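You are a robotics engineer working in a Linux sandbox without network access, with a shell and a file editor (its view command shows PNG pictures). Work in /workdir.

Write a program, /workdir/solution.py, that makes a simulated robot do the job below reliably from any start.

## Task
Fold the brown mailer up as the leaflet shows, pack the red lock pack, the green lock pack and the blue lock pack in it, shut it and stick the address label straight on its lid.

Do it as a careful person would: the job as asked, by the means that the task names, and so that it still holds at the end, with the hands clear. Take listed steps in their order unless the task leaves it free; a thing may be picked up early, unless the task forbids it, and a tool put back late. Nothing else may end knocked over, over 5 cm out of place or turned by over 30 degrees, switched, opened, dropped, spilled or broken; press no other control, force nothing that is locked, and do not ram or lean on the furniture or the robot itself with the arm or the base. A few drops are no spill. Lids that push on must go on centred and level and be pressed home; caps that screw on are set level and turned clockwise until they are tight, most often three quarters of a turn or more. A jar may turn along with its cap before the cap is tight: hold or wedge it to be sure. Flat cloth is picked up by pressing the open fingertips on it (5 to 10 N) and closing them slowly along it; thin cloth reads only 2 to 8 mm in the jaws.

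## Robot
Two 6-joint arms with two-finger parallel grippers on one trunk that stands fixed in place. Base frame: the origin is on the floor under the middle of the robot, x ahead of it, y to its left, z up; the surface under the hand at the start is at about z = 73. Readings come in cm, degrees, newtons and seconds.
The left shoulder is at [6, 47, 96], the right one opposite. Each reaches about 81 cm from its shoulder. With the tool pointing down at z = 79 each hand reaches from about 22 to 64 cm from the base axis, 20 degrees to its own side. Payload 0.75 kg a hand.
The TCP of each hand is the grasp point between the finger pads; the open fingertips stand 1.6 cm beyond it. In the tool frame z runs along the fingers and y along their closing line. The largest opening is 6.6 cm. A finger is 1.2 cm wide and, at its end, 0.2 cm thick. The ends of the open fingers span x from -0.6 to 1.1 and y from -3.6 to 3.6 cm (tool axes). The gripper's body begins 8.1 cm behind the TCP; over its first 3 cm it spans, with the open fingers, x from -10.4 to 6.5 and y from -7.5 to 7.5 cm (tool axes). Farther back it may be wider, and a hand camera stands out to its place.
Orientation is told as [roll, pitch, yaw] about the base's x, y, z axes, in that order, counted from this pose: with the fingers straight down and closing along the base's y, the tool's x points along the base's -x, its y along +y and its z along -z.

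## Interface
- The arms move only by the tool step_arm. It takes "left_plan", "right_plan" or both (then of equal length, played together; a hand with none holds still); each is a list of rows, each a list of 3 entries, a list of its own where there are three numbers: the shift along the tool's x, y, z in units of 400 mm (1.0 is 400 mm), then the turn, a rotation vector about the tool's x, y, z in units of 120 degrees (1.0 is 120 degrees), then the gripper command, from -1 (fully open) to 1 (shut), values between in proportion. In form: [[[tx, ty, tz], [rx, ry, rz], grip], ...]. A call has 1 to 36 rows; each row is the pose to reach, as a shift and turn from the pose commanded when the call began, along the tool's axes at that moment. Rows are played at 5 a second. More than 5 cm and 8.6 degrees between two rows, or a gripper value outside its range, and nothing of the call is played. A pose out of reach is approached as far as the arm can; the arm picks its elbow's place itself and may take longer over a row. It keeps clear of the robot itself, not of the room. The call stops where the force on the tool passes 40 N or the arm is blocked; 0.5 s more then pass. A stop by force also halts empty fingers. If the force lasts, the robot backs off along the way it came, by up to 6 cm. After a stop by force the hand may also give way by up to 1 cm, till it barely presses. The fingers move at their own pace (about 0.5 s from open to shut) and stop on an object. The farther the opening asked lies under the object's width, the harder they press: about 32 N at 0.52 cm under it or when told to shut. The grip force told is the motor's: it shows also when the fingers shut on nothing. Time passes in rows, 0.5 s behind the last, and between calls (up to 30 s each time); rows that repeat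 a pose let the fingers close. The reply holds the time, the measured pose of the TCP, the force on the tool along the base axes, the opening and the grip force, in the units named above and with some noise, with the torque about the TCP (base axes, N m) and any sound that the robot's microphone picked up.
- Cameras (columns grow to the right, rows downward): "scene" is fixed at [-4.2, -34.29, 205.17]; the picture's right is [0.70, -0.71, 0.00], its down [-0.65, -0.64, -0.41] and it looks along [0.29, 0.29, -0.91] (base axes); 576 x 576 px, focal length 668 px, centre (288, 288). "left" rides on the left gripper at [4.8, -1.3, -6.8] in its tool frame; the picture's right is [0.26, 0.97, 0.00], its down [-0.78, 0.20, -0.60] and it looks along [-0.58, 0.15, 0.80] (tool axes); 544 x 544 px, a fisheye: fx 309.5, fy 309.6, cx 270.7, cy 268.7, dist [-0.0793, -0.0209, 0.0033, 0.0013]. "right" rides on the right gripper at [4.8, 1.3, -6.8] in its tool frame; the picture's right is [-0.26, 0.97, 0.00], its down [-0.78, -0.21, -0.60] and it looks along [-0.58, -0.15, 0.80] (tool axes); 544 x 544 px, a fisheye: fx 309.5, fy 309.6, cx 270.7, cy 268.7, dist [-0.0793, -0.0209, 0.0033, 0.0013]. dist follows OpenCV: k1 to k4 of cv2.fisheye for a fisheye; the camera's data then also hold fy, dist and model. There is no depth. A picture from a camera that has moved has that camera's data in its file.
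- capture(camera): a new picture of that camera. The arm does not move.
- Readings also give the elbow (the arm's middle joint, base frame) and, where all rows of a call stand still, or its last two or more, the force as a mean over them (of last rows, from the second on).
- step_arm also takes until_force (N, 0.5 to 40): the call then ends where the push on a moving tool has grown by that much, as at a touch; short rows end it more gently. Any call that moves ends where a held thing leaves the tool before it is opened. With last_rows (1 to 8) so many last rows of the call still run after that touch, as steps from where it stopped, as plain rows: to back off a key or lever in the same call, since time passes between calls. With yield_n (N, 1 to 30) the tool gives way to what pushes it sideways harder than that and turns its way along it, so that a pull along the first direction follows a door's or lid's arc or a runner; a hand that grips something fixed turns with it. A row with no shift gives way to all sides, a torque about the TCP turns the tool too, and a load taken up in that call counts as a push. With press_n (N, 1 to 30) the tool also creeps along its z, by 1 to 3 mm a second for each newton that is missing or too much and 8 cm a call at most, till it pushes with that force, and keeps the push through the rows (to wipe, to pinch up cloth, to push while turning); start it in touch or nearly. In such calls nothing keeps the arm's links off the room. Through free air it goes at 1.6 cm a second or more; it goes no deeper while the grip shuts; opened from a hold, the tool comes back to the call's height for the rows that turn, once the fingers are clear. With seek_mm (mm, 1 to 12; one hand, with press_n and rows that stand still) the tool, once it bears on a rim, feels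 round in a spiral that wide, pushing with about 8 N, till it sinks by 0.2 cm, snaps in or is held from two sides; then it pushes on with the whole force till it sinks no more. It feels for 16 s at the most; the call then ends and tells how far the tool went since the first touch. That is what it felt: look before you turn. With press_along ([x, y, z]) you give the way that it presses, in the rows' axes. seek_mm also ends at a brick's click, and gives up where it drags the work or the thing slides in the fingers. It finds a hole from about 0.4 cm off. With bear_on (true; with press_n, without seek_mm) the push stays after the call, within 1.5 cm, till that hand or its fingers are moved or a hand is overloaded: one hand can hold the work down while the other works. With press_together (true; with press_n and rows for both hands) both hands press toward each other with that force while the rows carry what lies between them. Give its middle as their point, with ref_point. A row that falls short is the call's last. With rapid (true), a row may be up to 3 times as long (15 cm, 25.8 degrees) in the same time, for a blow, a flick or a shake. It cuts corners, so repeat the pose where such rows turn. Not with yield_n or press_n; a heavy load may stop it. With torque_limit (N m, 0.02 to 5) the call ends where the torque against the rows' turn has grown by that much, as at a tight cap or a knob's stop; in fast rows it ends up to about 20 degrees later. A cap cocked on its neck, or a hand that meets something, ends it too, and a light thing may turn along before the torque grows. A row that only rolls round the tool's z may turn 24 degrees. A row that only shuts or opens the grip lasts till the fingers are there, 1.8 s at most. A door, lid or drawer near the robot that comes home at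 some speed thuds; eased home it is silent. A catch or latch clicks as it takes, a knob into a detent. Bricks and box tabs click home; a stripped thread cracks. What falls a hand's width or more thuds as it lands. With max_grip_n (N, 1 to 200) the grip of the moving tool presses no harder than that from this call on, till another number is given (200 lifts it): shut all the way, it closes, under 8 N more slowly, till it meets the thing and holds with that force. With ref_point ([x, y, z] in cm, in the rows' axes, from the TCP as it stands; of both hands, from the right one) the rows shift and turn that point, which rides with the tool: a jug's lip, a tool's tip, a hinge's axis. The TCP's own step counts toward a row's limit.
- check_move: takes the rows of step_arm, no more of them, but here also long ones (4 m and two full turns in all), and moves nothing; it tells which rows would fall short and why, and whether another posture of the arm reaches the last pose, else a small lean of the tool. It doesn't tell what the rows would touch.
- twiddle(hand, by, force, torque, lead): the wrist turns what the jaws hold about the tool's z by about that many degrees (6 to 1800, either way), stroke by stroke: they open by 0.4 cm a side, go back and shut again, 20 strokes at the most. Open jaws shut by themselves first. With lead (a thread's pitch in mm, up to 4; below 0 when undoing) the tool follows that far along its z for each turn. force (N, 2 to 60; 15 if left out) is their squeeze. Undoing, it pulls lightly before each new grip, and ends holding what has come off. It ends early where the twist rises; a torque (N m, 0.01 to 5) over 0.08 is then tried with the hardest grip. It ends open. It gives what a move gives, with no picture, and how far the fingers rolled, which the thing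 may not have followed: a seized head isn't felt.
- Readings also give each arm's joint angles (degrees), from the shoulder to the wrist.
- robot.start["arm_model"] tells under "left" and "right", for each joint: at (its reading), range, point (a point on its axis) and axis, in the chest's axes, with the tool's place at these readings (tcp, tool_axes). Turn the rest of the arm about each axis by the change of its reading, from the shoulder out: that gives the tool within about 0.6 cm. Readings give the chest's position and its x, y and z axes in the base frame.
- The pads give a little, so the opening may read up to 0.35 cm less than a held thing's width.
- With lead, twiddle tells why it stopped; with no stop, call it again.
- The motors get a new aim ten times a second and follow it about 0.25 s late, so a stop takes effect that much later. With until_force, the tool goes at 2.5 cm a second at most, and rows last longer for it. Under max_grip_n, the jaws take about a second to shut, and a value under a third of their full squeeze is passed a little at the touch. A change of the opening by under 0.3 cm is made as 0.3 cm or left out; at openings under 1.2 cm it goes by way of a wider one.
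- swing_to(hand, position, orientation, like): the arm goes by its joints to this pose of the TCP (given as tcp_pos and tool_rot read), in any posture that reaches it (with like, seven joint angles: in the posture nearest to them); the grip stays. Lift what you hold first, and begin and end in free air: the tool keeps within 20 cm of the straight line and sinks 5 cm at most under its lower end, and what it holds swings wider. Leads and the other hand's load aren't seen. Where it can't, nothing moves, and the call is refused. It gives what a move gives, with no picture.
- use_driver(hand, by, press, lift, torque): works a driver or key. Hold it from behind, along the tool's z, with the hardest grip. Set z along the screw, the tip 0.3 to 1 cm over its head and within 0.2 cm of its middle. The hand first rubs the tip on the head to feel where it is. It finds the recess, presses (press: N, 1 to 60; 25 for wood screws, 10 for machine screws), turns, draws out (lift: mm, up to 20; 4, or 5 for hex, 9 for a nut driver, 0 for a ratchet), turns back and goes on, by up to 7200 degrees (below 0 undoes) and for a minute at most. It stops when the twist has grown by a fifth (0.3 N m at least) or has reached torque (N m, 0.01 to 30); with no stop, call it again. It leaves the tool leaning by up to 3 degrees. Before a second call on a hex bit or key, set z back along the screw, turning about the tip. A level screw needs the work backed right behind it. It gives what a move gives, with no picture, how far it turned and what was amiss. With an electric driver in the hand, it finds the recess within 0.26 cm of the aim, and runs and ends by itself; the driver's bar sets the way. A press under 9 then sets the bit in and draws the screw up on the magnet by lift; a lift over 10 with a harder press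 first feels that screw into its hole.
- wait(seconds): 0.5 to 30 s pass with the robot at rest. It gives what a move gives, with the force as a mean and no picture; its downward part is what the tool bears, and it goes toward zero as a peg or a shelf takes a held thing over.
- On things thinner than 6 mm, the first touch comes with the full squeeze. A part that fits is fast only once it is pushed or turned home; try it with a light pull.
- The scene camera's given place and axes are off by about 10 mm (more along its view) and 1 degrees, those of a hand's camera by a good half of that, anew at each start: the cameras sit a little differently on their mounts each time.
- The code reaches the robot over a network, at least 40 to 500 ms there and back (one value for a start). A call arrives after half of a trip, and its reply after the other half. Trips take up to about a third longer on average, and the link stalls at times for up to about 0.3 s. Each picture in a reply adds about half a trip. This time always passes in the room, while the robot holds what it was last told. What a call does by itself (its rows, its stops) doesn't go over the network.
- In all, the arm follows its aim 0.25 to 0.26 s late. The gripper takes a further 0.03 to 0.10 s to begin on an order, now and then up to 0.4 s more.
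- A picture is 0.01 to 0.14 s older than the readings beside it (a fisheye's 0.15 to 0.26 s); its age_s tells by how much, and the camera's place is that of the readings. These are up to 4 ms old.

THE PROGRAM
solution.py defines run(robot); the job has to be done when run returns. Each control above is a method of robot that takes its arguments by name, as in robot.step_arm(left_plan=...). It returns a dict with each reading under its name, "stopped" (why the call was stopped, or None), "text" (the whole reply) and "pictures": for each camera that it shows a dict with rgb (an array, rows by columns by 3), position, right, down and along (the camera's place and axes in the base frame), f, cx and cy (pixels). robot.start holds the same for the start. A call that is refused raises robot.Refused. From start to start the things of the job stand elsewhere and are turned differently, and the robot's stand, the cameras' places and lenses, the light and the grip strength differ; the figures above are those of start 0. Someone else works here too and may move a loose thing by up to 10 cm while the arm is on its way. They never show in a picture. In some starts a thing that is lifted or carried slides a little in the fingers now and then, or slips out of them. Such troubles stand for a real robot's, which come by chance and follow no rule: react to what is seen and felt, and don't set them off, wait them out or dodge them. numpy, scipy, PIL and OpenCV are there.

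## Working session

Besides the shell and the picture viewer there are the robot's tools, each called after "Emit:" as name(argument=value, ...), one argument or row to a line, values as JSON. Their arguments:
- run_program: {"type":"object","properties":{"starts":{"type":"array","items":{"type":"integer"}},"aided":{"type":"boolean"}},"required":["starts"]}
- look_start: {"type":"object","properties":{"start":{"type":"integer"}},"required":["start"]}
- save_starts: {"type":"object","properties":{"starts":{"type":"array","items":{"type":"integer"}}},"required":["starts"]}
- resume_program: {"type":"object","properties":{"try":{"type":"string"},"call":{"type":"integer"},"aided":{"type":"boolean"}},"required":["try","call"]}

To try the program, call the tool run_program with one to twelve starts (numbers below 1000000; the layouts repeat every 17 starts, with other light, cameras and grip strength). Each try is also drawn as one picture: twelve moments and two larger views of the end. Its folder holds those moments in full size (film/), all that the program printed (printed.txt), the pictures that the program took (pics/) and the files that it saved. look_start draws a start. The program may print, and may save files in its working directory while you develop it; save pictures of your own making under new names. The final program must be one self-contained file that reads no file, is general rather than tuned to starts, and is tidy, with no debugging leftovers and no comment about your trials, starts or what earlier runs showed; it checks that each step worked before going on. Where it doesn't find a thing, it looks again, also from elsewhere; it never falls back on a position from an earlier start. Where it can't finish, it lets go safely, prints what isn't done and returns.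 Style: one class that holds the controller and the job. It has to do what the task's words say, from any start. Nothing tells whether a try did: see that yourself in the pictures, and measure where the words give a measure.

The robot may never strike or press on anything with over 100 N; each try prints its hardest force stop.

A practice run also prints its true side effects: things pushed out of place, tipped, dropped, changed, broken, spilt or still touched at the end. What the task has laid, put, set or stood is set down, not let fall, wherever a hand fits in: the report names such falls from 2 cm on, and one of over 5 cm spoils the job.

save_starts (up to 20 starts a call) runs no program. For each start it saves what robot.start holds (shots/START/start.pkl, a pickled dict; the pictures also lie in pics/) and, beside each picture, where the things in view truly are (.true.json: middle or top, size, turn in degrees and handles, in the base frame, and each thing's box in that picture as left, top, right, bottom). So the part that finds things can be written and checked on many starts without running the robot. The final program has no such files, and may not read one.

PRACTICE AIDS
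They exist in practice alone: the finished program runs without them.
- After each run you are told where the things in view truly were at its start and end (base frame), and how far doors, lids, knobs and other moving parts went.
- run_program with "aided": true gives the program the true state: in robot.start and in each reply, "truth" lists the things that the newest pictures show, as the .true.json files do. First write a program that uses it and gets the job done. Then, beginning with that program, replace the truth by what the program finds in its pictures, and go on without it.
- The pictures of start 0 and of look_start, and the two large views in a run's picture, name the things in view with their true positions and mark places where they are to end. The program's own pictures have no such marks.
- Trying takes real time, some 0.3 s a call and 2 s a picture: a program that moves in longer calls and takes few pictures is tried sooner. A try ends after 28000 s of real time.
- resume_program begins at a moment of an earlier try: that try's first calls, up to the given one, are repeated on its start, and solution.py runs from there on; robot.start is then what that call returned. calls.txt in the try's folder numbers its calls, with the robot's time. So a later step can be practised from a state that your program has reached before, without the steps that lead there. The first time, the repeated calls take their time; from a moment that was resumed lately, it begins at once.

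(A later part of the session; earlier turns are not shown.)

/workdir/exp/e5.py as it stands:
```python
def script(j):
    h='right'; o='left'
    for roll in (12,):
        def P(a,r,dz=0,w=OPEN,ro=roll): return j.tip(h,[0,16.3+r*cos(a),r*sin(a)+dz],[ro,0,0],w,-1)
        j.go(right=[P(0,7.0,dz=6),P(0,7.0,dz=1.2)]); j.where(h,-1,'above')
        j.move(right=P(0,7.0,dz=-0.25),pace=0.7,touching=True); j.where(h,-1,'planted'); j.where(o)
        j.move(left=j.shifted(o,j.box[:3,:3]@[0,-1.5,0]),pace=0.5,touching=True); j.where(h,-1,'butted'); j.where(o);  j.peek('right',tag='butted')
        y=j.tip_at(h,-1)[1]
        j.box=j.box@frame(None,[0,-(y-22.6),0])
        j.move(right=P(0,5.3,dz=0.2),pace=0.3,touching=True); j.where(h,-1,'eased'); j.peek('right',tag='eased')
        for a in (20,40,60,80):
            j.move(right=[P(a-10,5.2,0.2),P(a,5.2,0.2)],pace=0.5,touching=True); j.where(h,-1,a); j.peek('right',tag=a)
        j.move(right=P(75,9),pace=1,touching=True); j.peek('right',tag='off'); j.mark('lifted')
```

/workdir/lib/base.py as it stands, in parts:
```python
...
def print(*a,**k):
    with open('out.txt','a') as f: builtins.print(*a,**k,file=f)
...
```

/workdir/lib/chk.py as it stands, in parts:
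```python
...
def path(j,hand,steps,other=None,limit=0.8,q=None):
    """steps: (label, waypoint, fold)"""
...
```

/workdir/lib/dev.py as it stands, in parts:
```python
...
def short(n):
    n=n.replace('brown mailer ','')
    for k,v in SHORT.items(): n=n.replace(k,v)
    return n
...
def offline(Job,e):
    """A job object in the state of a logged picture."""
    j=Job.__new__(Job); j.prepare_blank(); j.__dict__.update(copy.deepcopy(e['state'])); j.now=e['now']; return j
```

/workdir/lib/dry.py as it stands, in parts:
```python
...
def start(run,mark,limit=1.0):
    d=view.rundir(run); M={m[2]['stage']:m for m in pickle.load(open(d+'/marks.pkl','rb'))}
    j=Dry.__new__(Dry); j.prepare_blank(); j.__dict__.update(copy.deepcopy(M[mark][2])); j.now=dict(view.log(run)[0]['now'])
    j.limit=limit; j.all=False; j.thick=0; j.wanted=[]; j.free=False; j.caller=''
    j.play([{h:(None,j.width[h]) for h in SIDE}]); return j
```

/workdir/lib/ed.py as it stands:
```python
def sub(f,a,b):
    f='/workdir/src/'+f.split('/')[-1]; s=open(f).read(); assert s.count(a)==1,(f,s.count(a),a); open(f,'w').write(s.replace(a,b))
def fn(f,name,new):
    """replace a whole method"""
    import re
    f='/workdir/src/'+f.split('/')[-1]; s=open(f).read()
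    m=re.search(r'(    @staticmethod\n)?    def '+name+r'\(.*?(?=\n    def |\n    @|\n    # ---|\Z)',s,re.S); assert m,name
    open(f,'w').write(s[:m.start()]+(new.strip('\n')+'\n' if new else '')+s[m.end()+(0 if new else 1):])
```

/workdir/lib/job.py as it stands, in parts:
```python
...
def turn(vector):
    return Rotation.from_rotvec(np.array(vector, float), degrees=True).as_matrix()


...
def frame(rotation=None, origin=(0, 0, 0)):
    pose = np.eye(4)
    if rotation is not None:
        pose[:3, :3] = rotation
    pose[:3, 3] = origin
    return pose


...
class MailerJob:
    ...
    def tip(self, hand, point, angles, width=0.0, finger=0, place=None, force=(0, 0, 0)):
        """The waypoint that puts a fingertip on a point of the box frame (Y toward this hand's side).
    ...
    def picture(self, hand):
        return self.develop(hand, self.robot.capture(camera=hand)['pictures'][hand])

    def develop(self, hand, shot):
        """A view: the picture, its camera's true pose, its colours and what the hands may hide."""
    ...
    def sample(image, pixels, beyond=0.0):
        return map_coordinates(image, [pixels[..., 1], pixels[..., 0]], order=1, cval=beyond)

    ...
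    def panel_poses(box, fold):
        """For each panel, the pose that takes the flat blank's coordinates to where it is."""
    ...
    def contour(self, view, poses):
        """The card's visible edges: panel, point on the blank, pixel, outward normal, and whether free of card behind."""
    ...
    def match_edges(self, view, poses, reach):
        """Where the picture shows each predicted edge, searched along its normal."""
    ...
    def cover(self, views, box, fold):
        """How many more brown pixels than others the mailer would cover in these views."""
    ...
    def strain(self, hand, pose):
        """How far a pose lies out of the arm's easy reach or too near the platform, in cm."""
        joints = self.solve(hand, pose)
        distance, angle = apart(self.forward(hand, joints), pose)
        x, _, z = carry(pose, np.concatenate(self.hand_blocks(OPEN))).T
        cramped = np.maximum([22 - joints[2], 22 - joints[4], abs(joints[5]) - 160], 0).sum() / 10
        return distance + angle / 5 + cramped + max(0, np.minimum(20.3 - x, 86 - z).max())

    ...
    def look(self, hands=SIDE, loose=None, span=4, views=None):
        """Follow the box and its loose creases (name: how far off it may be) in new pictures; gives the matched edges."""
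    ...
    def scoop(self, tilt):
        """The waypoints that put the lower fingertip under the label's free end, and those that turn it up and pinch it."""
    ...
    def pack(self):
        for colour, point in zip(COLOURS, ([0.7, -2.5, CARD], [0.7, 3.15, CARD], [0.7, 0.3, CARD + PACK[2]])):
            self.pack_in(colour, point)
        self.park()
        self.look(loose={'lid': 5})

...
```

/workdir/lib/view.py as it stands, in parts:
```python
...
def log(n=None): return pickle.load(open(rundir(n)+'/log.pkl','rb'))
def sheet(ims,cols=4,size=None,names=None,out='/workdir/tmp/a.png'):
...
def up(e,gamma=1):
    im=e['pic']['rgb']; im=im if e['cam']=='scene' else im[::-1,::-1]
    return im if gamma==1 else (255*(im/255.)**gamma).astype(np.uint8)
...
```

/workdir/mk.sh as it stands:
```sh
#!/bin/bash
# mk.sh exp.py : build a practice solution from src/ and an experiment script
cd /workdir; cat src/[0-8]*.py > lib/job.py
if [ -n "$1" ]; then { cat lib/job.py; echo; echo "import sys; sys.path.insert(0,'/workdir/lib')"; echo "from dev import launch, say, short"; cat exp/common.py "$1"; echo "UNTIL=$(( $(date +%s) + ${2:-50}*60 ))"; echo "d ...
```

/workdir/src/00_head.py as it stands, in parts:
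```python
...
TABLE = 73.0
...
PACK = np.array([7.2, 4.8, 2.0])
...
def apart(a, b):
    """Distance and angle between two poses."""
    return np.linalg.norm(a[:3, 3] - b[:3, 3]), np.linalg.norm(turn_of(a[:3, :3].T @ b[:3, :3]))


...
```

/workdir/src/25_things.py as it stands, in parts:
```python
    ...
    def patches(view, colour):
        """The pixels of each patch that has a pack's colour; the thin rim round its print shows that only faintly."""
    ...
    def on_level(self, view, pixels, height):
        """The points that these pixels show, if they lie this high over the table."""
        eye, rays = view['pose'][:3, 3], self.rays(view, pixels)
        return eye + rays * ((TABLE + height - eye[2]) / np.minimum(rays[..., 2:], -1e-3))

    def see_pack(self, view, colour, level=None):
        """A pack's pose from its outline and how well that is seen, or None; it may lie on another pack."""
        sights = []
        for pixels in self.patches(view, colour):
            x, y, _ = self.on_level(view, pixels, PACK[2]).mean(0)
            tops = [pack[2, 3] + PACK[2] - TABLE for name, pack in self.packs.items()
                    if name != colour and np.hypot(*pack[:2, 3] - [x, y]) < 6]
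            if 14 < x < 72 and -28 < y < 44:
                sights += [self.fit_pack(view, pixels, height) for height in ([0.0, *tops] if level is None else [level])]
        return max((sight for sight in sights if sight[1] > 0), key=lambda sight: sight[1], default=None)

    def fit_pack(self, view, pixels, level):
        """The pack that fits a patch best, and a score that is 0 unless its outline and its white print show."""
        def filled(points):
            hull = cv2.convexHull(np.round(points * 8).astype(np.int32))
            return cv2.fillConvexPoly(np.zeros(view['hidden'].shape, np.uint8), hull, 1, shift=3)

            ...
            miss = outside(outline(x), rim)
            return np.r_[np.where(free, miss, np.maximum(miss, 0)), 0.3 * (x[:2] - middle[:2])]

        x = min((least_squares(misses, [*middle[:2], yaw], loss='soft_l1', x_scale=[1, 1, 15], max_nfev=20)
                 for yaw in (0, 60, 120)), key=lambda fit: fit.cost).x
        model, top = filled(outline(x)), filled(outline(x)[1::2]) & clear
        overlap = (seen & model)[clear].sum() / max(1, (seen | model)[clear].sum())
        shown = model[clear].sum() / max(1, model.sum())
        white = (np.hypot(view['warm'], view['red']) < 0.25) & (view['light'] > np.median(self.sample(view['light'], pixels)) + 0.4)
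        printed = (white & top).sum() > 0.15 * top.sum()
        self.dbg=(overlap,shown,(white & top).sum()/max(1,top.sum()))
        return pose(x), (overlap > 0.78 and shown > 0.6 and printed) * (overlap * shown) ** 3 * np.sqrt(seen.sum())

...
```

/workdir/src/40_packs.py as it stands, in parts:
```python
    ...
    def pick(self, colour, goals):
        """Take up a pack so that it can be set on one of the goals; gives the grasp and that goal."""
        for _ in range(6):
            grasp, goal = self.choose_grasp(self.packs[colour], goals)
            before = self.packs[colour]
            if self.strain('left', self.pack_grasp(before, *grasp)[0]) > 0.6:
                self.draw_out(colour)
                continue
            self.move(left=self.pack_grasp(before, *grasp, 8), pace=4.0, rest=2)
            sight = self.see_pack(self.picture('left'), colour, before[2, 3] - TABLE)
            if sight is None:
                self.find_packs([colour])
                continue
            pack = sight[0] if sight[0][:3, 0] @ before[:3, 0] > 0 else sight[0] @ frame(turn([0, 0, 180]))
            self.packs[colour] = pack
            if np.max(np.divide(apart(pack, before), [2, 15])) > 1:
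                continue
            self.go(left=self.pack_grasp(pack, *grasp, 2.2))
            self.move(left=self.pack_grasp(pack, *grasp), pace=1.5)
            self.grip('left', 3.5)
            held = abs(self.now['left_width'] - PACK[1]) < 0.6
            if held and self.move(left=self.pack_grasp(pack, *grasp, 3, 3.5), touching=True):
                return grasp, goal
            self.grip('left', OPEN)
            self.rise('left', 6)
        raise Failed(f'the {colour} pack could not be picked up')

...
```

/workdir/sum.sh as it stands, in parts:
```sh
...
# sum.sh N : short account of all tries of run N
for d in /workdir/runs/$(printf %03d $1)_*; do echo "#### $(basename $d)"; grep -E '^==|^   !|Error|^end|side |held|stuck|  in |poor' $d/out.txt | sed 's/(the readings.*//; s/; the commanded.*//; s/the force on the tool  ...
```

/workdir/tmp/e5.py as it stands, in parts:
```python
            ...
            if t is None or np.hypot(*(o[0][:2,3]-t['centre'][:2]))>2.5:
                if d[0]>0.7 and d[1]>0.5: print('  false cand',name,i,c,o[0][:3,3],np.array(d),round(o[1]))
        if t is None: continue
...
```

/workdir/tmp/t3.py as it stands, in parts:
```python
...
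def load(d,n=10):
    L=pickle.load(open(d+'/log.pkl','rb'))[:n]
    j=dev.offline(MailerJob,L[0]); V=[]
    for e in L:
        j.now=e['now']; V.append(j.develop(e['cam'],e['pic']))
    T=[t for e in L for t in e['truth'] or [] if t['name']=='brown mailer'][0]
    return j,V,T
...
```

```bash
cd /workdir && for s in 22 19 29; do echo "#### $s"; awk '/== pack/{f=1} f{print} /Failed|== shut/{if(f)exit}' runs/095_start$s/out.txt | grep -v "^   clamp" | sed 's/(the readings.*//; s/; the commanded.*//' | awk -v s=$s 's!=22 || NR<24' | grep -v " tip \[" | cut -c1-190; done
```

```text
#### 22
== pack @373 t=814.8 12:14
  pic83 pinched: Lwing 8, lid -26, Ltop 81, Lback ear 90, back 89, Linner 98, Louter 90, Rtop 80 | box 31.5 1.8 73.1 1.0 tilt 0
  pic84 upright: Lwing 9, lid -2, Ltop 81, Lback ear 90, Linner 98, Louter 90, back 91, front 90 | box 31.4 1.9 73.2 1.0 tilt 0
  pic85 : tuck 47, Lwing 3, lid 13, Ltop 81, Lback ear 90, Linner 98, Louter 90, back 91, Rtop 80 | box 31.4 2.4 73.2 -7.0 tilt 0
  look86 [31.7  1.8] -0.9 err [-0.1 -0.5 -0.9] good 212/278 tuck 55/22 lid 3/2
  pic87 : Lwing 10, Rwing 20, lid 1, Ltop 81, tuck 22, Lback ear 90, Rtop 80, Linner 98, Louter 90, Rback ear 90 | box 31.7 2.3 73.1 -1.0 tilt 0
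  pic88 : Rwing 109, Lwing 10, lid 1, Rtop 80, Ltop 81, tuck 22, Rback ear 90, Lback ear 90, Rinner 99, Linner 98 | box 31.7 2.3 73.1 0.0 tilt 0
  pic89 : Rwing 172, Lwing 9, tuck 22, Ltop 81, Rtop 80, Lback ear 90, Rback ear 90, Rinner 99, back 91 | box 31.8 2.3 73.1 1.0 tilt 0
  pic90 : Rwing 172, Lwing 36, tuck 22, Rtop 80, Ltop 81, Rback ear 90, Rinner 99, back 91, Router 90 | box 31.8 2.4 73.2 0.0 tilt 0
  pic91 : Rwing 172, Lwing 119, tuck 22, Ltop 81, Rtop 80, Lback ear 90, Rback ear 90, Linner 98, Rinner 99 | box 31.8 2.4 73.2 0.0 tilt 0
  pic92 : Rwing 172, Lwing 172, lid -1, tuck 22, Rtop 80, Ltop 81, Rback ear 90, Lback ear 90, back 91, Rinner 99 | box 32.0 2.4 73.2 -1.0 tilt 0
  look94 [32.7  2.3] -1.8 err [-0.  -0.2 -0.8] good 543/627 lid -2/-2 tuck 23/22 Lwing 84/86 Rwing 102/104
== crease_lid @410 t=880.9 12:16
  pic95 : tuck 22, lid 62, Rwing 103, front 90, Lwing 88, Rtop 80, Ltop 81, Rinner 99, back 91, Router 90 | box 28.7 2.6 73.1 -4.0 tilt 0
  pic96 : lid 32, back 91, Rwing 103, Rtop 80, Rinner 99, Lwing 88, Router 90, Ltop 81, Linner 98, tuck 22 | box 23.6 3.2 73.1 -1.0 tilt 0
   poor look 0.19607843137254902
  look98 [23.7  3.2] -0.9 err [ 0.2  0.  -0.9] good 260/359 lid 33/31 tuck 23/22
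#### 19
== pack @345 t=763.2 12:12
  pic79 pinched: Lwing 8, lid -30, Ltop 81, Lback ear 90, back 89, Linner 98, Louter 90, Rtop 81 | box 31.4 1.2 73.1 0.0 tilt 0
  pic80 upright: Lwing 8, lid -2, Ltop 81, Lback ear 90, Linner 98, Louter 90, back 91, front 90 | box 31.3 1.2 73.1 0.0 tilt 0
  pic81 : tuck 110, Lwing 8, lid 2, Ltop 81, Lback ear 90, Linner 98, Louter 90, back 91, Rtop 81 | box 31.4 1.3 73.2 -1.0 tilt 0
  look82 [31.5  0.9] -0.0 err [ 0.  -0.5 -0. ] good 221/298 tuck 62/59 lid 3/0
  pic83 : Lwing 9, Rwing 20, Ltop 81, tuck 59, Lback ear 90, Rtop 81, Linner 98, Louter 90, Rback ear 90 | box 31.4 1.4 73.1 -1.0 tilt 0
  pic84 : Rwing 108, Lwing 8, Rtop 81, Ltop 81, tuck 59, Rback ear 90, Lback ear 90, Rinner 98, Router 90 | box 31.5 1.4 73.2 0.0 tilt 0
  pic85 : Rwing 172, Lwing 9, lid -1, tuck 59, Rtop 81, Ltop 81, Rback ear 90, Lback ear 90, Rinner 98, Linner 99 | box 31.5 1.6 73.2 0.0 tilt 0
  pic86 : Rwing 172, Lwing 41, lid -2, tuck 59, Rtop 81, Ltop 81, Rback ear 90, Rinner 98, back 91, Lback ear 90 | box 31.6 1.6 73.1 -1.0 tilt 0
  pic87 : Rwing 172, Lwing 123, lid -2, tuck 59, Ltop 81, Rtop 81, Lback ear 90, Rback ear 90, Linner 99, Rinner 98 | box 31.6 1.6 73.2 -1.0 tilt 0
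  pic88 : Rwing 172, Lwing 172, lid -2, tuck 58, Rtop 81, Ltop 81, Rback ear 90, back 91, Lback ear 90, Rinner 98 | box 31.8 1.7 73.2 -2.0 tilt 0
  look90 [31.9  1.8] -0.4 err [-0.  -0.   0.6] good 526/608 lid -8/-9 tuck 59/58 Lwing 82/82 Rwing 99/104
== crease_lid @381 t=831.3 12:14
  pic91 : tuck 72, lid 59, front 90, Rwing 103, Lwing 88, Rtop 81, Ltop 81, Lfront ear 90, Rinner 98, Router 90 | box 31.9 1.8 73.1 -1.0 tilt 0
  pic92 : lid 84, tuck 58, front 90, Rwing 103, Rtop 81, Lwing 89, Rinner 98, Ltop 81, back 91, Router 90 | box 31.8 1.7 73.1 -1.0 tilt 0
  look94 [31.5  1.5] -0.4 err [-0.1 -0.1  0.6] good 417/450 lid 50/49 tuck 60/58
  pic95 : tuck 100, lid 51, front 90, Lwing 89, Ltop 81, Rwing 103, Louter 90, Rtop 81, Router 90 | box 32.0 1.6 73.1 -1.0 tilt 0
  pic96 : tuck 93, lid 56, front 90, Lwing 89, Ltop 81, Rwing 103, Louter 90, Rtop 81, Router 90 | box 31.9 1.5 73.1 1.0 tilt 0
  pic97 : tuck 101, lid 61, front 90, Lwing 89, Ltop 81, Rwing 103, Louter 90, Rtop 81, Router 90 | box 32.1 1.5 73.3 1.0 tilt 1
  pic98 : tuck 104, lid 61, front 90, Lwing 89, Ltop 81, Rwing 103, Louter 90, Rtop 81, Router 90 | box 32.2 1.4 73.1 2.0 tilt 0
   ?402 {'r platform': 0.7}
  pic99 : tuck 105, lid 69, front 90, Lwing 89, Ltop 81, Rwing 103, Louter 90, Rtop 81, Router 90 | box 32.2 1.4 73.1 2.0 tilt 0
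   ?404 {'r platform': 0.5}
  pic100 : tuck 100, lid 77, front 90, Lwing 89, Ltop 81, Rwing 103, Louter 90, Rtop 81, Router 90 | box 31.4 1.2 73.1 1.0 tilt 0
  pic101 : lid 91, tuck 88, front 90, Rwing 103, Rtop 81, Ltop 81, Lwing 89, back 91, Linner 99, Router 90, Louter 90 | box 31.0 1.0 73.1 2.0 tilt 0
  look103 [31.   0.9] 2.3 err [-0.  -0.1  0.3] good 331/402 lid 83/91
FailedError the lid does not stay shut
#### 29
== pack @318 t=708.5 12:11
  pic76 pinched: Lwing 8, lid -29, Ltop 81, Lback ear 90, back 89, Linner 99, Louter 90, Lfront ear 90 | box 30.8 1.7 73.2 -1.0 tilt 0
  pic77 upright: Lwing 8, lid -1, Ltop 81, Lback ear 90, Linner 99, Louter 90, back 91, Lfront ear 90 | box 30.8 1.8 73.2 -1.0 tilt 0
  pic78 : tuck 113, Lwing 8, lid 3, Ltop 81, Lback ear 90, Linner 99, Louter 90, back 91, Lfront ear 90 | box 30.7 1.9 73.1 -3.0 tilt 0
  look79 [31.1  1.6] -2.3 err [ 0.3 -0.4 -0.3] good 216/278 tuck 60/60 lid 2/0
  pic80 : Lwing 9, Rwing 22, Ltop 81, tuck 60, Lback ear 90, Rtop 80, Linner 98, Louter 90, Rback ear 90 | box 30.7 2.1 73.2 -2.0 tilt 0
  pic81 : Rwing 113, Lwing 9, Rtop 80, Ltop 81, tuck 60, Rback ear 90, Lback ear 90, Rinner 99, Linner 98 | box 30.7 2.2 73.1 -2.0 tilt 0
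  pic82 : Rwing 172, Lwing 8, lid -1, tuck 60, Ltop 81, Rtop 80, Rback ear 90, Lback ear 90, back 91, Rinner 99 | box 30.9 2.2 73.2 -1.0 tilt 0
  pic83 : Rwing 172, Lwing 39, lid -1, tuck 60, Rtop 80, Ltop 81, Rback ear 90, back 91, Rinner 99, Lback ear 90 | box 31.0 2.3 73.2 -2.0 tilt 0
  pic84 : Rwing 172, Lwing 118, lid -1, tuck 60, Ltop 81, Rtop 80, Lback ear 90, Rback ear 90, Linner 99, back 91 | box 31.0 2.3 73.2 -2.0 tilt 0
  pic85 : Rwing 172, Lwing 172, lid -1, tuck 60, Rtop 80, Ltop 81, Rback ear 90, Lback ear 90, back 91, Rinner 99 | box 31.1 2.3 73.2 -3.0 tilt 0
  look87 [31.6  2.2] -2.6 err [ 0.2 -0.1  0.4] good 461/591 lid -8/-8 tuck 61/60 Lwing 88/84 Rwing 101/104
== crease_lid @354 t=778.4 12:14
  pic88 : tuck 75, lid 60, front 90, Rwing 103, Lwing 88, Rtop 80, Rfront ear 90, Ltop 81, Lfront ear 90, Rinner 99 | box 31.6 2.4 73.1 -3.0 tilt 0
  pic89 : lid 84, tuck 60, front 90, Rwing 103, Rtop 80, Lwing 89, Rinner 99, Ltop 81, Rfront ear 90, back 91 | box 31.5 2.5 73.1 -3.0 tilt 0
  look91 [31.7  2.3] -3.0 err [ 0.2 -0.1 -0. ] good 475/547 lid 50/49 tuck 59/59
  pic92 : tuck 104, lid 51, front 90, Lwing 89, Rwing 103, Ltop 81, Linner 99, Louter 90, Rtop 80, Router 90 | box 31.8 2.4 73.1 -2.0 tilt 0
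  pic93 : tuck 100, lid 55, front 90, Lwing 89, Ltop 81, Rwing 103, Linner 99, Louter 90, Rtop 80, Router 90 | box 31.7 2.5 73.1 -2.0 tilt 0
  pic94 : tuck 114, lid 56, front 90, Lwing 89, Ltop 81, Rwing 103, Linner 99, Louter 90, Rtop 80, Router 90 | box 31.8 2.5 73.1 -2.0 tilt 0
  pic95 : tuck 115, lid 62, front 90, Lwing 89, Ltop 81, Rwing 103, Linner 99, Louter 90, Rtop 80, Router 90 | box 31.8 2.4 73.1 -2.0 tilt 0
   ?377 {'r platform': 0.7}
  pic96 : tuck 112, lid 70, front 90, Lwing 89, Ltop 81, Rwing 103, Linner 99, Louter 90, Rtop 80, Router 90 | box 31.9 2.5 73.1 -2.0 tilt 0
   ?379 {'r platform': 0.5}
  pic97 : tuck 101, lid 76, front 90, Lwing 89, Ltop 81, Linner 99, Rwing 103, Louter 90, Rtop 80, Router 90 | box 31.2 2.3 73.1 -2.0 tilt 0
  pic98 : lid 91, tuck 88, front 89, Rwing 103, Rtop 80, back 91, Ltop 81, Lwing 89, Linner 99, Router 90, Louter 90 | box 30.9 2.3 73.1 -1.0 tilt 0
  look100 [31.2  2.1] -1.4 err [ 0.3 -0.2 -0.4] good 333/398 lid 83/91
FailedError the lid does not stay shut
```

```bash
cd /workdir && grep -A1 "pic8[45] " runs/095_start22/out.txt | grep tip; grep -A1 "pic8[01] " runs/095_start19/out.txt | grep tip;  grep -A1 "pic7[78] " runs/095_start29/out.txt | grep tip; cat >> lib/view.py <<'E'
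def overlay(j,v,box=None,fold=None,gamma=0.75):
    """The picture with the model's visible edges."""
    P=j.panel_poses(j.box if box is None else box,fold or j.fold); im=(255*(v['rgb']/255.)**gamma).astype(np.uint8); m=j.match_edges(v,P,3)
    _,_,px,_,free=j.contour(v,P)
    for p,f,g in zip(px,free,m['found']): cv2.circle(im,tuple(int(x) for x in p.round()),1,((0,255,0) if f else (0,255,255)) if g else ((255,0,0) if f else (255,0,255)),-1)
    return im[::-1,::-1]
E
cat > tmp/e7.py <<'E'
import sys; sys.path.insert(0,'/workdir/lib')
import view,dev,job
from job import *
job.say=lambda *a:None
A=view.log('95_22'); B=view.log('95_19'); ims=[view.up(A[85],.75),view.up(B[81],.75)]
for L,i,k,f in ((A,86,87,{'tuck':55}),(B,102,104,{'lid':91}),(B,103,104,{'lid':91}),(B,103,104,{'lid':83})):
    j=dev.offline(MailerJob,L[i]); v=j.develop(L[i]['cam'],L[i]['pic']); s=L[k]['state']
    ims.append(view.overlay(j,v,s['box'],{**s['fold'],**f}))
view.sheet(ims,3,544)
E
python3 tmp/e7.py
```

```text
   l tip [ 5.86  6.57 12.88] miss [-0.05  0.06 -0.05] F [ 6. -6.  4.] w 0.21
   r tip [ 3.6   0.31 18.09] miss [ 1.66 -0.31  1.73] F [ 2. -1. 16.] w 0.0
   l tip [ 5.93  6.52 12.97] miss [0.02 0.01 0.03] F [ 5. -5.  4.] w 0.2
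   r tip [ 2.14 -0.06 16.82] miss [0.24 0.04 0.49] F [1. 1. 6.] w 0.0
   l tip [ 5.82  6.45 13.07] miss [-0.09 -0.05  0.12] F [ 5. -5.  3.] w 0.18
   r tip [ 2.48  0.01 16.87] miss [ 0.57 -0.02  0.53] F [1. 4. 7.] w 0.0
```

View /workdir/tmp/a.png

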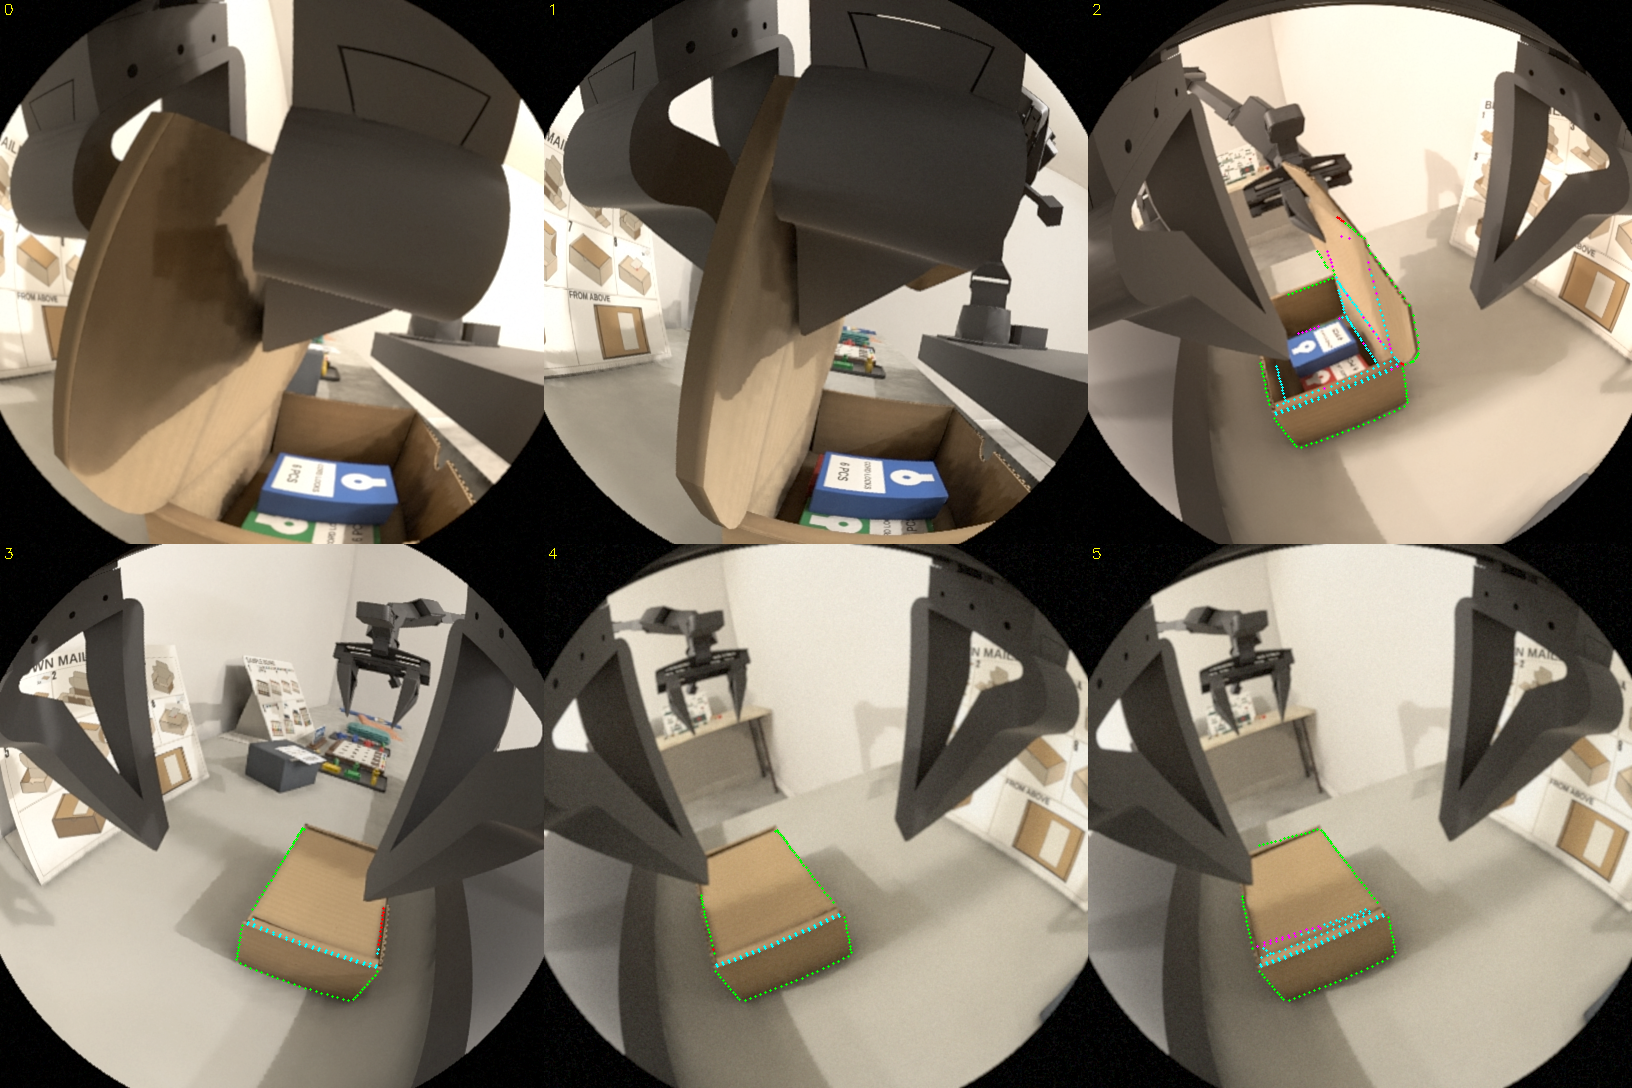

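```bash
cd /workdir && cat > tmp/e8.py <<'E'
import sys,glob,pickle; sys.path.insert(0,'/workdir/lib')
import view,dev,job
from job import *
np.set_printoptions(precision=2,suppress=True,linewidth=200)
job.say=lambda *a:None
for d in sorted(glob.glob('/workdir/runs/*')):
    if int(d.split('/')[-1][:3])<86: continue
    try: L=pickle.load(open(d+'/log.pkl','rb'))
    except: continue
    for i,e in enumerate(L[:-1]):
        if e['cam']=='left' and L[i+1]['cam']=='right' and e['state']['fold']['lid']==91 and e['tag']=='crease_lid' and e['now']['left_width']>6 and e['now']['right_width']>6:
            j=dev.offline(MailerJob,e); V=[j.develop(x['cam'],x['pic']) for x in L[i:i+2]]; t=e['known'].get('lid'); T={dev.short(t['name']):t.get('now') for x in L[i:i+2] for t in x['truth'] or []}
            try: j.look(loose={'lid':55},views=V)
            except Exception as x: print('fail',d,i); continue
            A=np.arange(70,97,3); c=np.array([j.cover(V,j.box,{**j.fold,'lid':a}) for a in A])
            print(d[-11:],i,T.get('lid'),round(j.fold['lid']),A[c.argmax()],(c-c.max()).round())
E
python3 tmp/e8.py
```

```text
fail /workdir/runs/093_start1 65
fail /workdir/runs/093_start1 67
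094_start30 100 81.6 82 82 [-709. -417. -197.  -53.    0. -208. -256. -259. -259.]
095_start19 102 91.4 83 85 [-903. -515. -274. -113.   -3.    0.   -9.  -13.  -14.]
095_start22 106 29.8 31 70 [    0.   -75.  -284.  -555.  -888. -1204. -1468. -1519. -1543.]
095_start22 117 91.1 87 85 [-968. -750. -520. -297. -115.    0.  -19.  -27.  -48.]
095_start29 99 91.3 83 82 [-983. -600. -315. -135.    0.  -69.  -91.  -95.  -95.]
```

```bash
cd /workdir && for r in 094_start30 095_start19 095_start22 095_start29; do grep -B1 -E "pic[0-9]+ : lid (91|8[0-3]), tuck (8|9|10)" runs/$r/out.txt | grep tip | tail -1; done; awk '/== shut/{f=1} f' runs/095_start22/out.txt | grep -v "^  pic" | cut -c1-200 | head -40
```

```text
   r tip [-2.89 -0.28  7.88] miss [0.41 0.23 1.17] F [-3. -6. 27.] w 0.0
   r tip [-3.4   0.34  6.29] miss [-0.1  -0.32 -0.4 ] F [ 1.  2. 10.] w 0.0
   r tip [-3.08  0.48  6.35] miss [ 0.36 -0.38 -0.35] F [ 1.  0. 12.] w 0.0
   r tip [-3.11  0.2   6.27] miss [ 0.18 -0.2  -0.43] F [ 5.  8. 13.] w 0.0
== shut @471 t=976.0 12:19
  look120 [39.4 -0.6] 4.8 err  good 311/384
   tilt 76 0.24
   label at [ 33.5  -34.08  80.96] 8.487844890375356
   label [33.9, -33.8, 80.5] -81.0 0 [80.4, 80.6] 6.57 lid [39.5, -0.4, 79.2] 91.5
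   r tip [-9.69 32.76  7.33] miss [-0.05  0.16  0.01] F [-5. -3.  1.] w 6.57
   label [33.9, -33.8, 80.5] -81.0 0 [80.4, 80.6] 6.57 lid [39.5, -0.4, 79.2] 91.5
   label [35.5, -33.5, 80.5] -81.0 0 [80.5, 80.6] 0.0 lid [39.5, -0.4, 79.2] 91.5
   held None
   label [35.5, -33.5, 80.5] -81.0 0 [80.5, 80.6] 0.0 lid [39.5, -0.4, 79.2] 91.5
   tilt 76 0.24
   label at [ 35.18 -33.82  80.95] 8.044087392596591
   label [35.5, -33.5, 80.5] -81.0 0 [80.5, 80.6] 6.59 lid [39.5, -0.4, 79.2] 91.5
   r tip [-7.93 32.73  7.29] miss [ 0.02  0.08 -0.02] F [-6. -2.  3.] w 6.59
   label [35.5, -33.5, 80.5] -81.0 0 [80.5, 80.6] 6.59 lid [39.5, -0.4, 79.2] 91.5
   label [35.8, -33.5, 82.4] -81.0 15 [80.5, 84.3] 0.02 lid [39.5, -0.4, 79.2] 91.5
   held (array([0.73, 0.06, 0.03]), array([-2.17,  0.87,  0.16]))
   label [40.8, -2.5, 83.8] -84.0 37 [81.2, 86.4] 0.02 lid [39.5, -0.4, 79.2] 91.5
   label [39.6, -2.7, 80.3] -85.0 2 [79.5, 81.1] 0.02 lid [39.4, -0.4, 79.2] 91.5
   ?523 {'r platform': 0.7}
   label [39.4, -2.8, 79.4] -85.0 2 [79.2, 79.6] 1.56 lid [39.4, -0.5, 79.2] 91.3
   stuck [ 0.02 -2.39  6.82] -1.174323819214847
   label [39.6, -3.1, 79.4] -85.0 2 [79.2, 79.6] 6.55 lid [39.6, -0.8, 79.2] 91.4
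== stick_label @538 t=1078.7 12:22
end @541 t=1078.7
```

```bash
cd /workdir && python3 - <<'E'
import sys; sys.path.insert(0,'lib')
from ed import *
# packs
sub('40_packs.py',"sight = self.see_pack(self.picture('left'), colour, before[2, 3] - TABLE)","sight = self.see_pack(self.picture('left'), colour)")
sub('40_packs.py',"if np.max(np.divide(apart(pack, before), [2, 15])) > 1:","if np.max(np.divide(apart(pack, before), [1.9, 15])) > 1:")
sub('25_things.py',"""        white = (np.hypot(view['warm'], view['red']) < 0.25) & (view['light'] > np.median(self.sample(view['light'], pixels)) + 0.4)
        printed = (white & top).sum() > 0.15 * top.sum()
""","""        white = np.hypot(view['warm'] + 0.1, view['red'] + 0.04) < 0.3
        white &= view['light'] > np.median(self.sample(view['light'], pixels)) + 0.3
        printed = (white & top).sum() > 0.12 * top.sum()
""")
fn('25_things.py','see_pack','''
    def see_pack(self, view, colour, level=None):
        """A pack's pose from its outline and how well that is seen, or None; it may lie on another pack."""
        others, sights = [pack for name, pack in self.packs.items() if name != colour], []
        for pixels in self.patches(view, colour):
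            x, y, _ = self.on_level(view, pixels, PACK[2]).mean(0)
            tops = [pack[2, 3] + PACK[2] - TABLE for pack in others if np.hypot(*pack[:2, 3] - [x, y]) < 8]
            if 14 < x < 72 and -28 < y < 44:
                for height in [0.0, *tops] if level is None else [level]:
                    pose, score = self.fit_pack(view, pixels, height)
                    gaps = [pack[:3, 3] - pose[:3, 3] for pack in others]
                    clash = any(abs(gap[2]) < 1 and np.hypot(*gap[:2]) < 4.2 for gap in gaps)
                    borne = height < 1 or any(gap[2] < -1 and np.hypot(*gap[:2]) < 3.5 for gap in gaps)
                    sights.append((pose, score * (1 if borne and not clash else 0.5)))
        return max((sight for sight in sights if sight[1] > 0), key=lambda sight: sight[1], default=None)
''')
E
./mk.sh; python3 tmp/e5.py | grep -v "false cand.*\] 0$" | cut -c1-160 | awk 'NR<45'; ls shots | tr '\n' ' '
```

```text
off ns/091_start21 16 survey green [55.7, 18.9, 74.0] [ 1.31 -0.11  0.   -2.3 ] [0.93 1.   0.68]
off ns/091_start21 16 survey blue [55.6, 27.2, 74.0] [ 1.45  0.18  0.   -0.16] [0.95 1.   0.59]
  false cand ns/091_start21 17 red [58.34 18.48 73.  ] [0.91 1.   0.46] 36
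  false cand uns/093_start1 41 blue [31.27 -2.28 73.  ] [0.87 1.   0.57] 34
  false cand ns/094_start18 16 green [59.58 18.89 73.  ] [0.95 1.   0.69] 38
missed ns/094_start20 82 fold_right_side green [60.5, 12.5, 78.0] [array([0.71, 1.  , 0.54])]
0 1 10 11 12 13 14 15 16 2 3 4 5 6 7 8 9 Traceback (most recent call last):
  File "/workdir/tmp/e5.py", line 26, in <module>
    err=np.r_[s[0][:3,3]-P[:3,3],(heading(s[0])-heading(P)+90)%180-90]; errs.append(err); d=[d for o,d in D if o[1]==s[1]][0]; W.append(d)
                                                                                            ~~~~~~~~~~~~~~~~~~~~~~~~~~~~~~^^^
IndexError: list index out of range
```

```bash
cd /workdir && sed -i 's/if o\[1\]==s\[1\]\]/if o[0] is s[0]]/; s/^                if d\[0\]>0.7 and d\[1\]>0.5:/                if d[0]>0.7 and d[1]>0.5 and o[0][0,3]<52 and o[0][1,3]>20 and d[2]>0.03:/' tmp/e5.py && python3 tmp/e5.py | cut -c1-160; cat > tmp/e9.py <<'E'
import sys,json,glob,pickle; sys.path.insert(0,'/workdir/lib')
import dry
from job import *
j=dry.start('95_22','shut')
for s in range(17):
    t=[t for f in glob.glob(f'/workdir/shots/{s}/pics/*.true.json') for t in (lambda d:d if isinstance(d,list) else d.get('things',d))(json.load(open(f))) if t['name']=='address label'][0]
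    L=frame(turn([0,0,t['yaw']+90]),t['centre']); j.label=L; row=[]
    for swing in (0,15,30,45):
        def lp(place,x,z,tilt,width=0.0):
            p,w,f=j.tip('right',[x,0,z],[0,tilt-90,90],width,1,place); e=np.array([0.25,width/2+0.1,1.6])
            R=turn([0,swing,0]); return p@frame(R,e-R@e),w,f
        j.label_pinch=lp
        c={tilt:max(j.strain('right',p) for p,_,_ in sum(j.scoop(tilt),[])) for tilt in range(52,85,4)}
        ok=[k for k,v in c.items() if v<0.1]; row.append(f"{swing}:{ok[0] if ok else '-'}({min(c.values()):.1f})")
    print(s,t['centre'],t['yaw']+90,*row, lp(L,0,0,60)[0][:3,2].round(2))
E
python3 tmp/e9.py
```

```text
off ns/091_start21 16 survey green [55.7, 18.9, 74.0] [ 1.31 -0.11  0.   -2.3 ] [0.93 1.   0.68]
off ns/091_start21 16 survey blue [55.6, 27.2, 74.0] [ 1.45  0.18  0.   -0.16] [0.95 1.   0.59]
missed ns/094_start20 82 fold_right_side green [60.5, 12.5, 78.0] [array([0.71, 1.  , 0.54])]
off ns/094_start20 84 fold_right_side red [59.9, 14.4, 76.0] [ 0.32 -1.5  -2.   -2.72] [0.83 1.   0.45]
off ns/094_start20 85 fold_right_side red [59.9, 14.4, 76.0] [-0.03 -0.61 -2.    3.21] [0.8 1.  0.5]
missed ns/094_start20 88 fold_right_side blue [59.7, 14.5, 74.0] []
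off ns/094_start24 16 survey red [56.9, 22.8, 78.0] [ 4.96 -0.75 -4.    1.49] [0.88 0.99 0.39]
missed ns/094_start27 16 survey blue [63.7, 17.7, 74.0] [array([0.65, 1.  , 0.71]), array([0.37, 1.  , 0.35]), array([0.44, 1.  , 0.31])]
off ns/095_start15 14 survey green [56.1, 17.8, 76.0] [  1.17  -1.23   0.   -87.46] [0.95 1.   0.32]
off ns/095_start19 65 fold_right_side blue [56.0, 14.8, 76.0] [-0.08 -0.07 -2.    0.71] [0.8 1.  0.6]
off uns/095_start8 12 None green [64.4, 24.0, 74.0] [1.48 0.15 0.   5.2 ] [0.79 1.   0.72]
off uns/095_start8 19 None green [64.4, 24.0, 74.0] [ -0.07   1.69   0.   -89.19] [0.88 1.   0.59]
361 [[0.22 0.18 0.   0.53]
 [0.88 0.55 0.3  2.14]] [[0.79 0.62 0.17]
 [0.83 0.73 0.34]
 [0.96 1.   0.48]]
0 [45.3, -35.6, 80.5] 16.0 0:72(0.0) 15:52(0.0) 30:52(0.0) 45:52(0.0) [ 0.5 -0.6 -0.6]
1 [26.6, -35.8, 80.5] -3.0 0:-(0.5) 15:-(1.5) 30:-(1.5) 45:-(2.8) [ 0.3 -0.7 -0.6]
2 [46.4, -33.5, 80.5] -22.0 0:52(0.0) 15:52(0.0) 30:52(0.0) 45:52(0.0) [ 0.1 -0.8 -0.6]
3 [27.4, -43.7, 80.5] 16.0 0:-(0.5) 15:-(1.5) 30:-(2.3) 45:-(2.9) [ 0.5 -0.6 -0.6]
4 [49.5, -35.0, 80.5] -21.0 0:52(0.0) 15:52(0.0) 30:52(0.0) 45:52(0.0) [ 0.1 -0.8 -0.6]
5 [33.9, -33.8, 80.5] 9.0 0:76(0.0) 15:68(0.0) 30:68(0.0) 45:72(0.0) [ 0.5 -0.6 -0.6]
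6 [33.4, -31.8, 80.5] 0.0 0:72(0.0) 15:68(0.0) 30:68(0.0) 45:68(0.0) [ 0.3 -0.7 -0.6]
7 [43.7, -37.4, 80.5] 19.0 0:76(0.0) 15:68(0.0) 30:52(0.0) 45:52(0.0) [ 0.6 -0.6 -0.6]
8 [43.5, -35.4, 80.5] 22.0 0:76(0.0) 15:68(0.0) 30:52(0.0) 45:52(0.0) [ 0.6 -0.5 -0.6]
9 [33.4, -36.6, 80.5] -7.0 0:76(0.0) 15:64(0.0) 30:64(0.0) 45:60(0.0) [ 0.3 -0.7 -0.6]
10 [40.3, -37.2, 80.5] -31.0 0:52(0.0) 15:52(0.0) 30:52(0.0) 45:52(0.0) [-0.1 -0.8 -0.6]
11 [35.4, -33.2, 80.5] 5.0 0:76(0.0) 15:60(0.0) 30:64(0.0) 45:60(0.0) [ 0.4 -0.7 -0.6]
12 [33.6, -37.1, 80.5] -1.0 0:76(0.0) 15:68(0.0) 30:64(0.0) 45:64(0.0) [ 0.3 -0.7 -0.6]
13 [49.8, -33.9, 80.5] -34.0 0:52(0.0) 15:52(0.0) 30:52(0.0) 45:52(0.0) [-0.1 -0.8 -0.6]
14 [30.1, -41.3, 80.5] 4.0 0:80(0.0) 15:80(0.0) 30:-(0.5) 45:-(0.7) [ 0.4 -0.7 -0.6]
15 [40.1, -35.3, 80.5] -9.0 0:52(0.0) 15:52(0.0) 30:52(0.0) 45:52(0.0) [ 0.2 -0.8 -0.6]
16 [44.9, -34.2, 80.5] -23.0 0:52(0.0) 15:52(0.0) 30:52(0.0) 45:52(0.0) [ 0.1 -0.8 -0.6]
```

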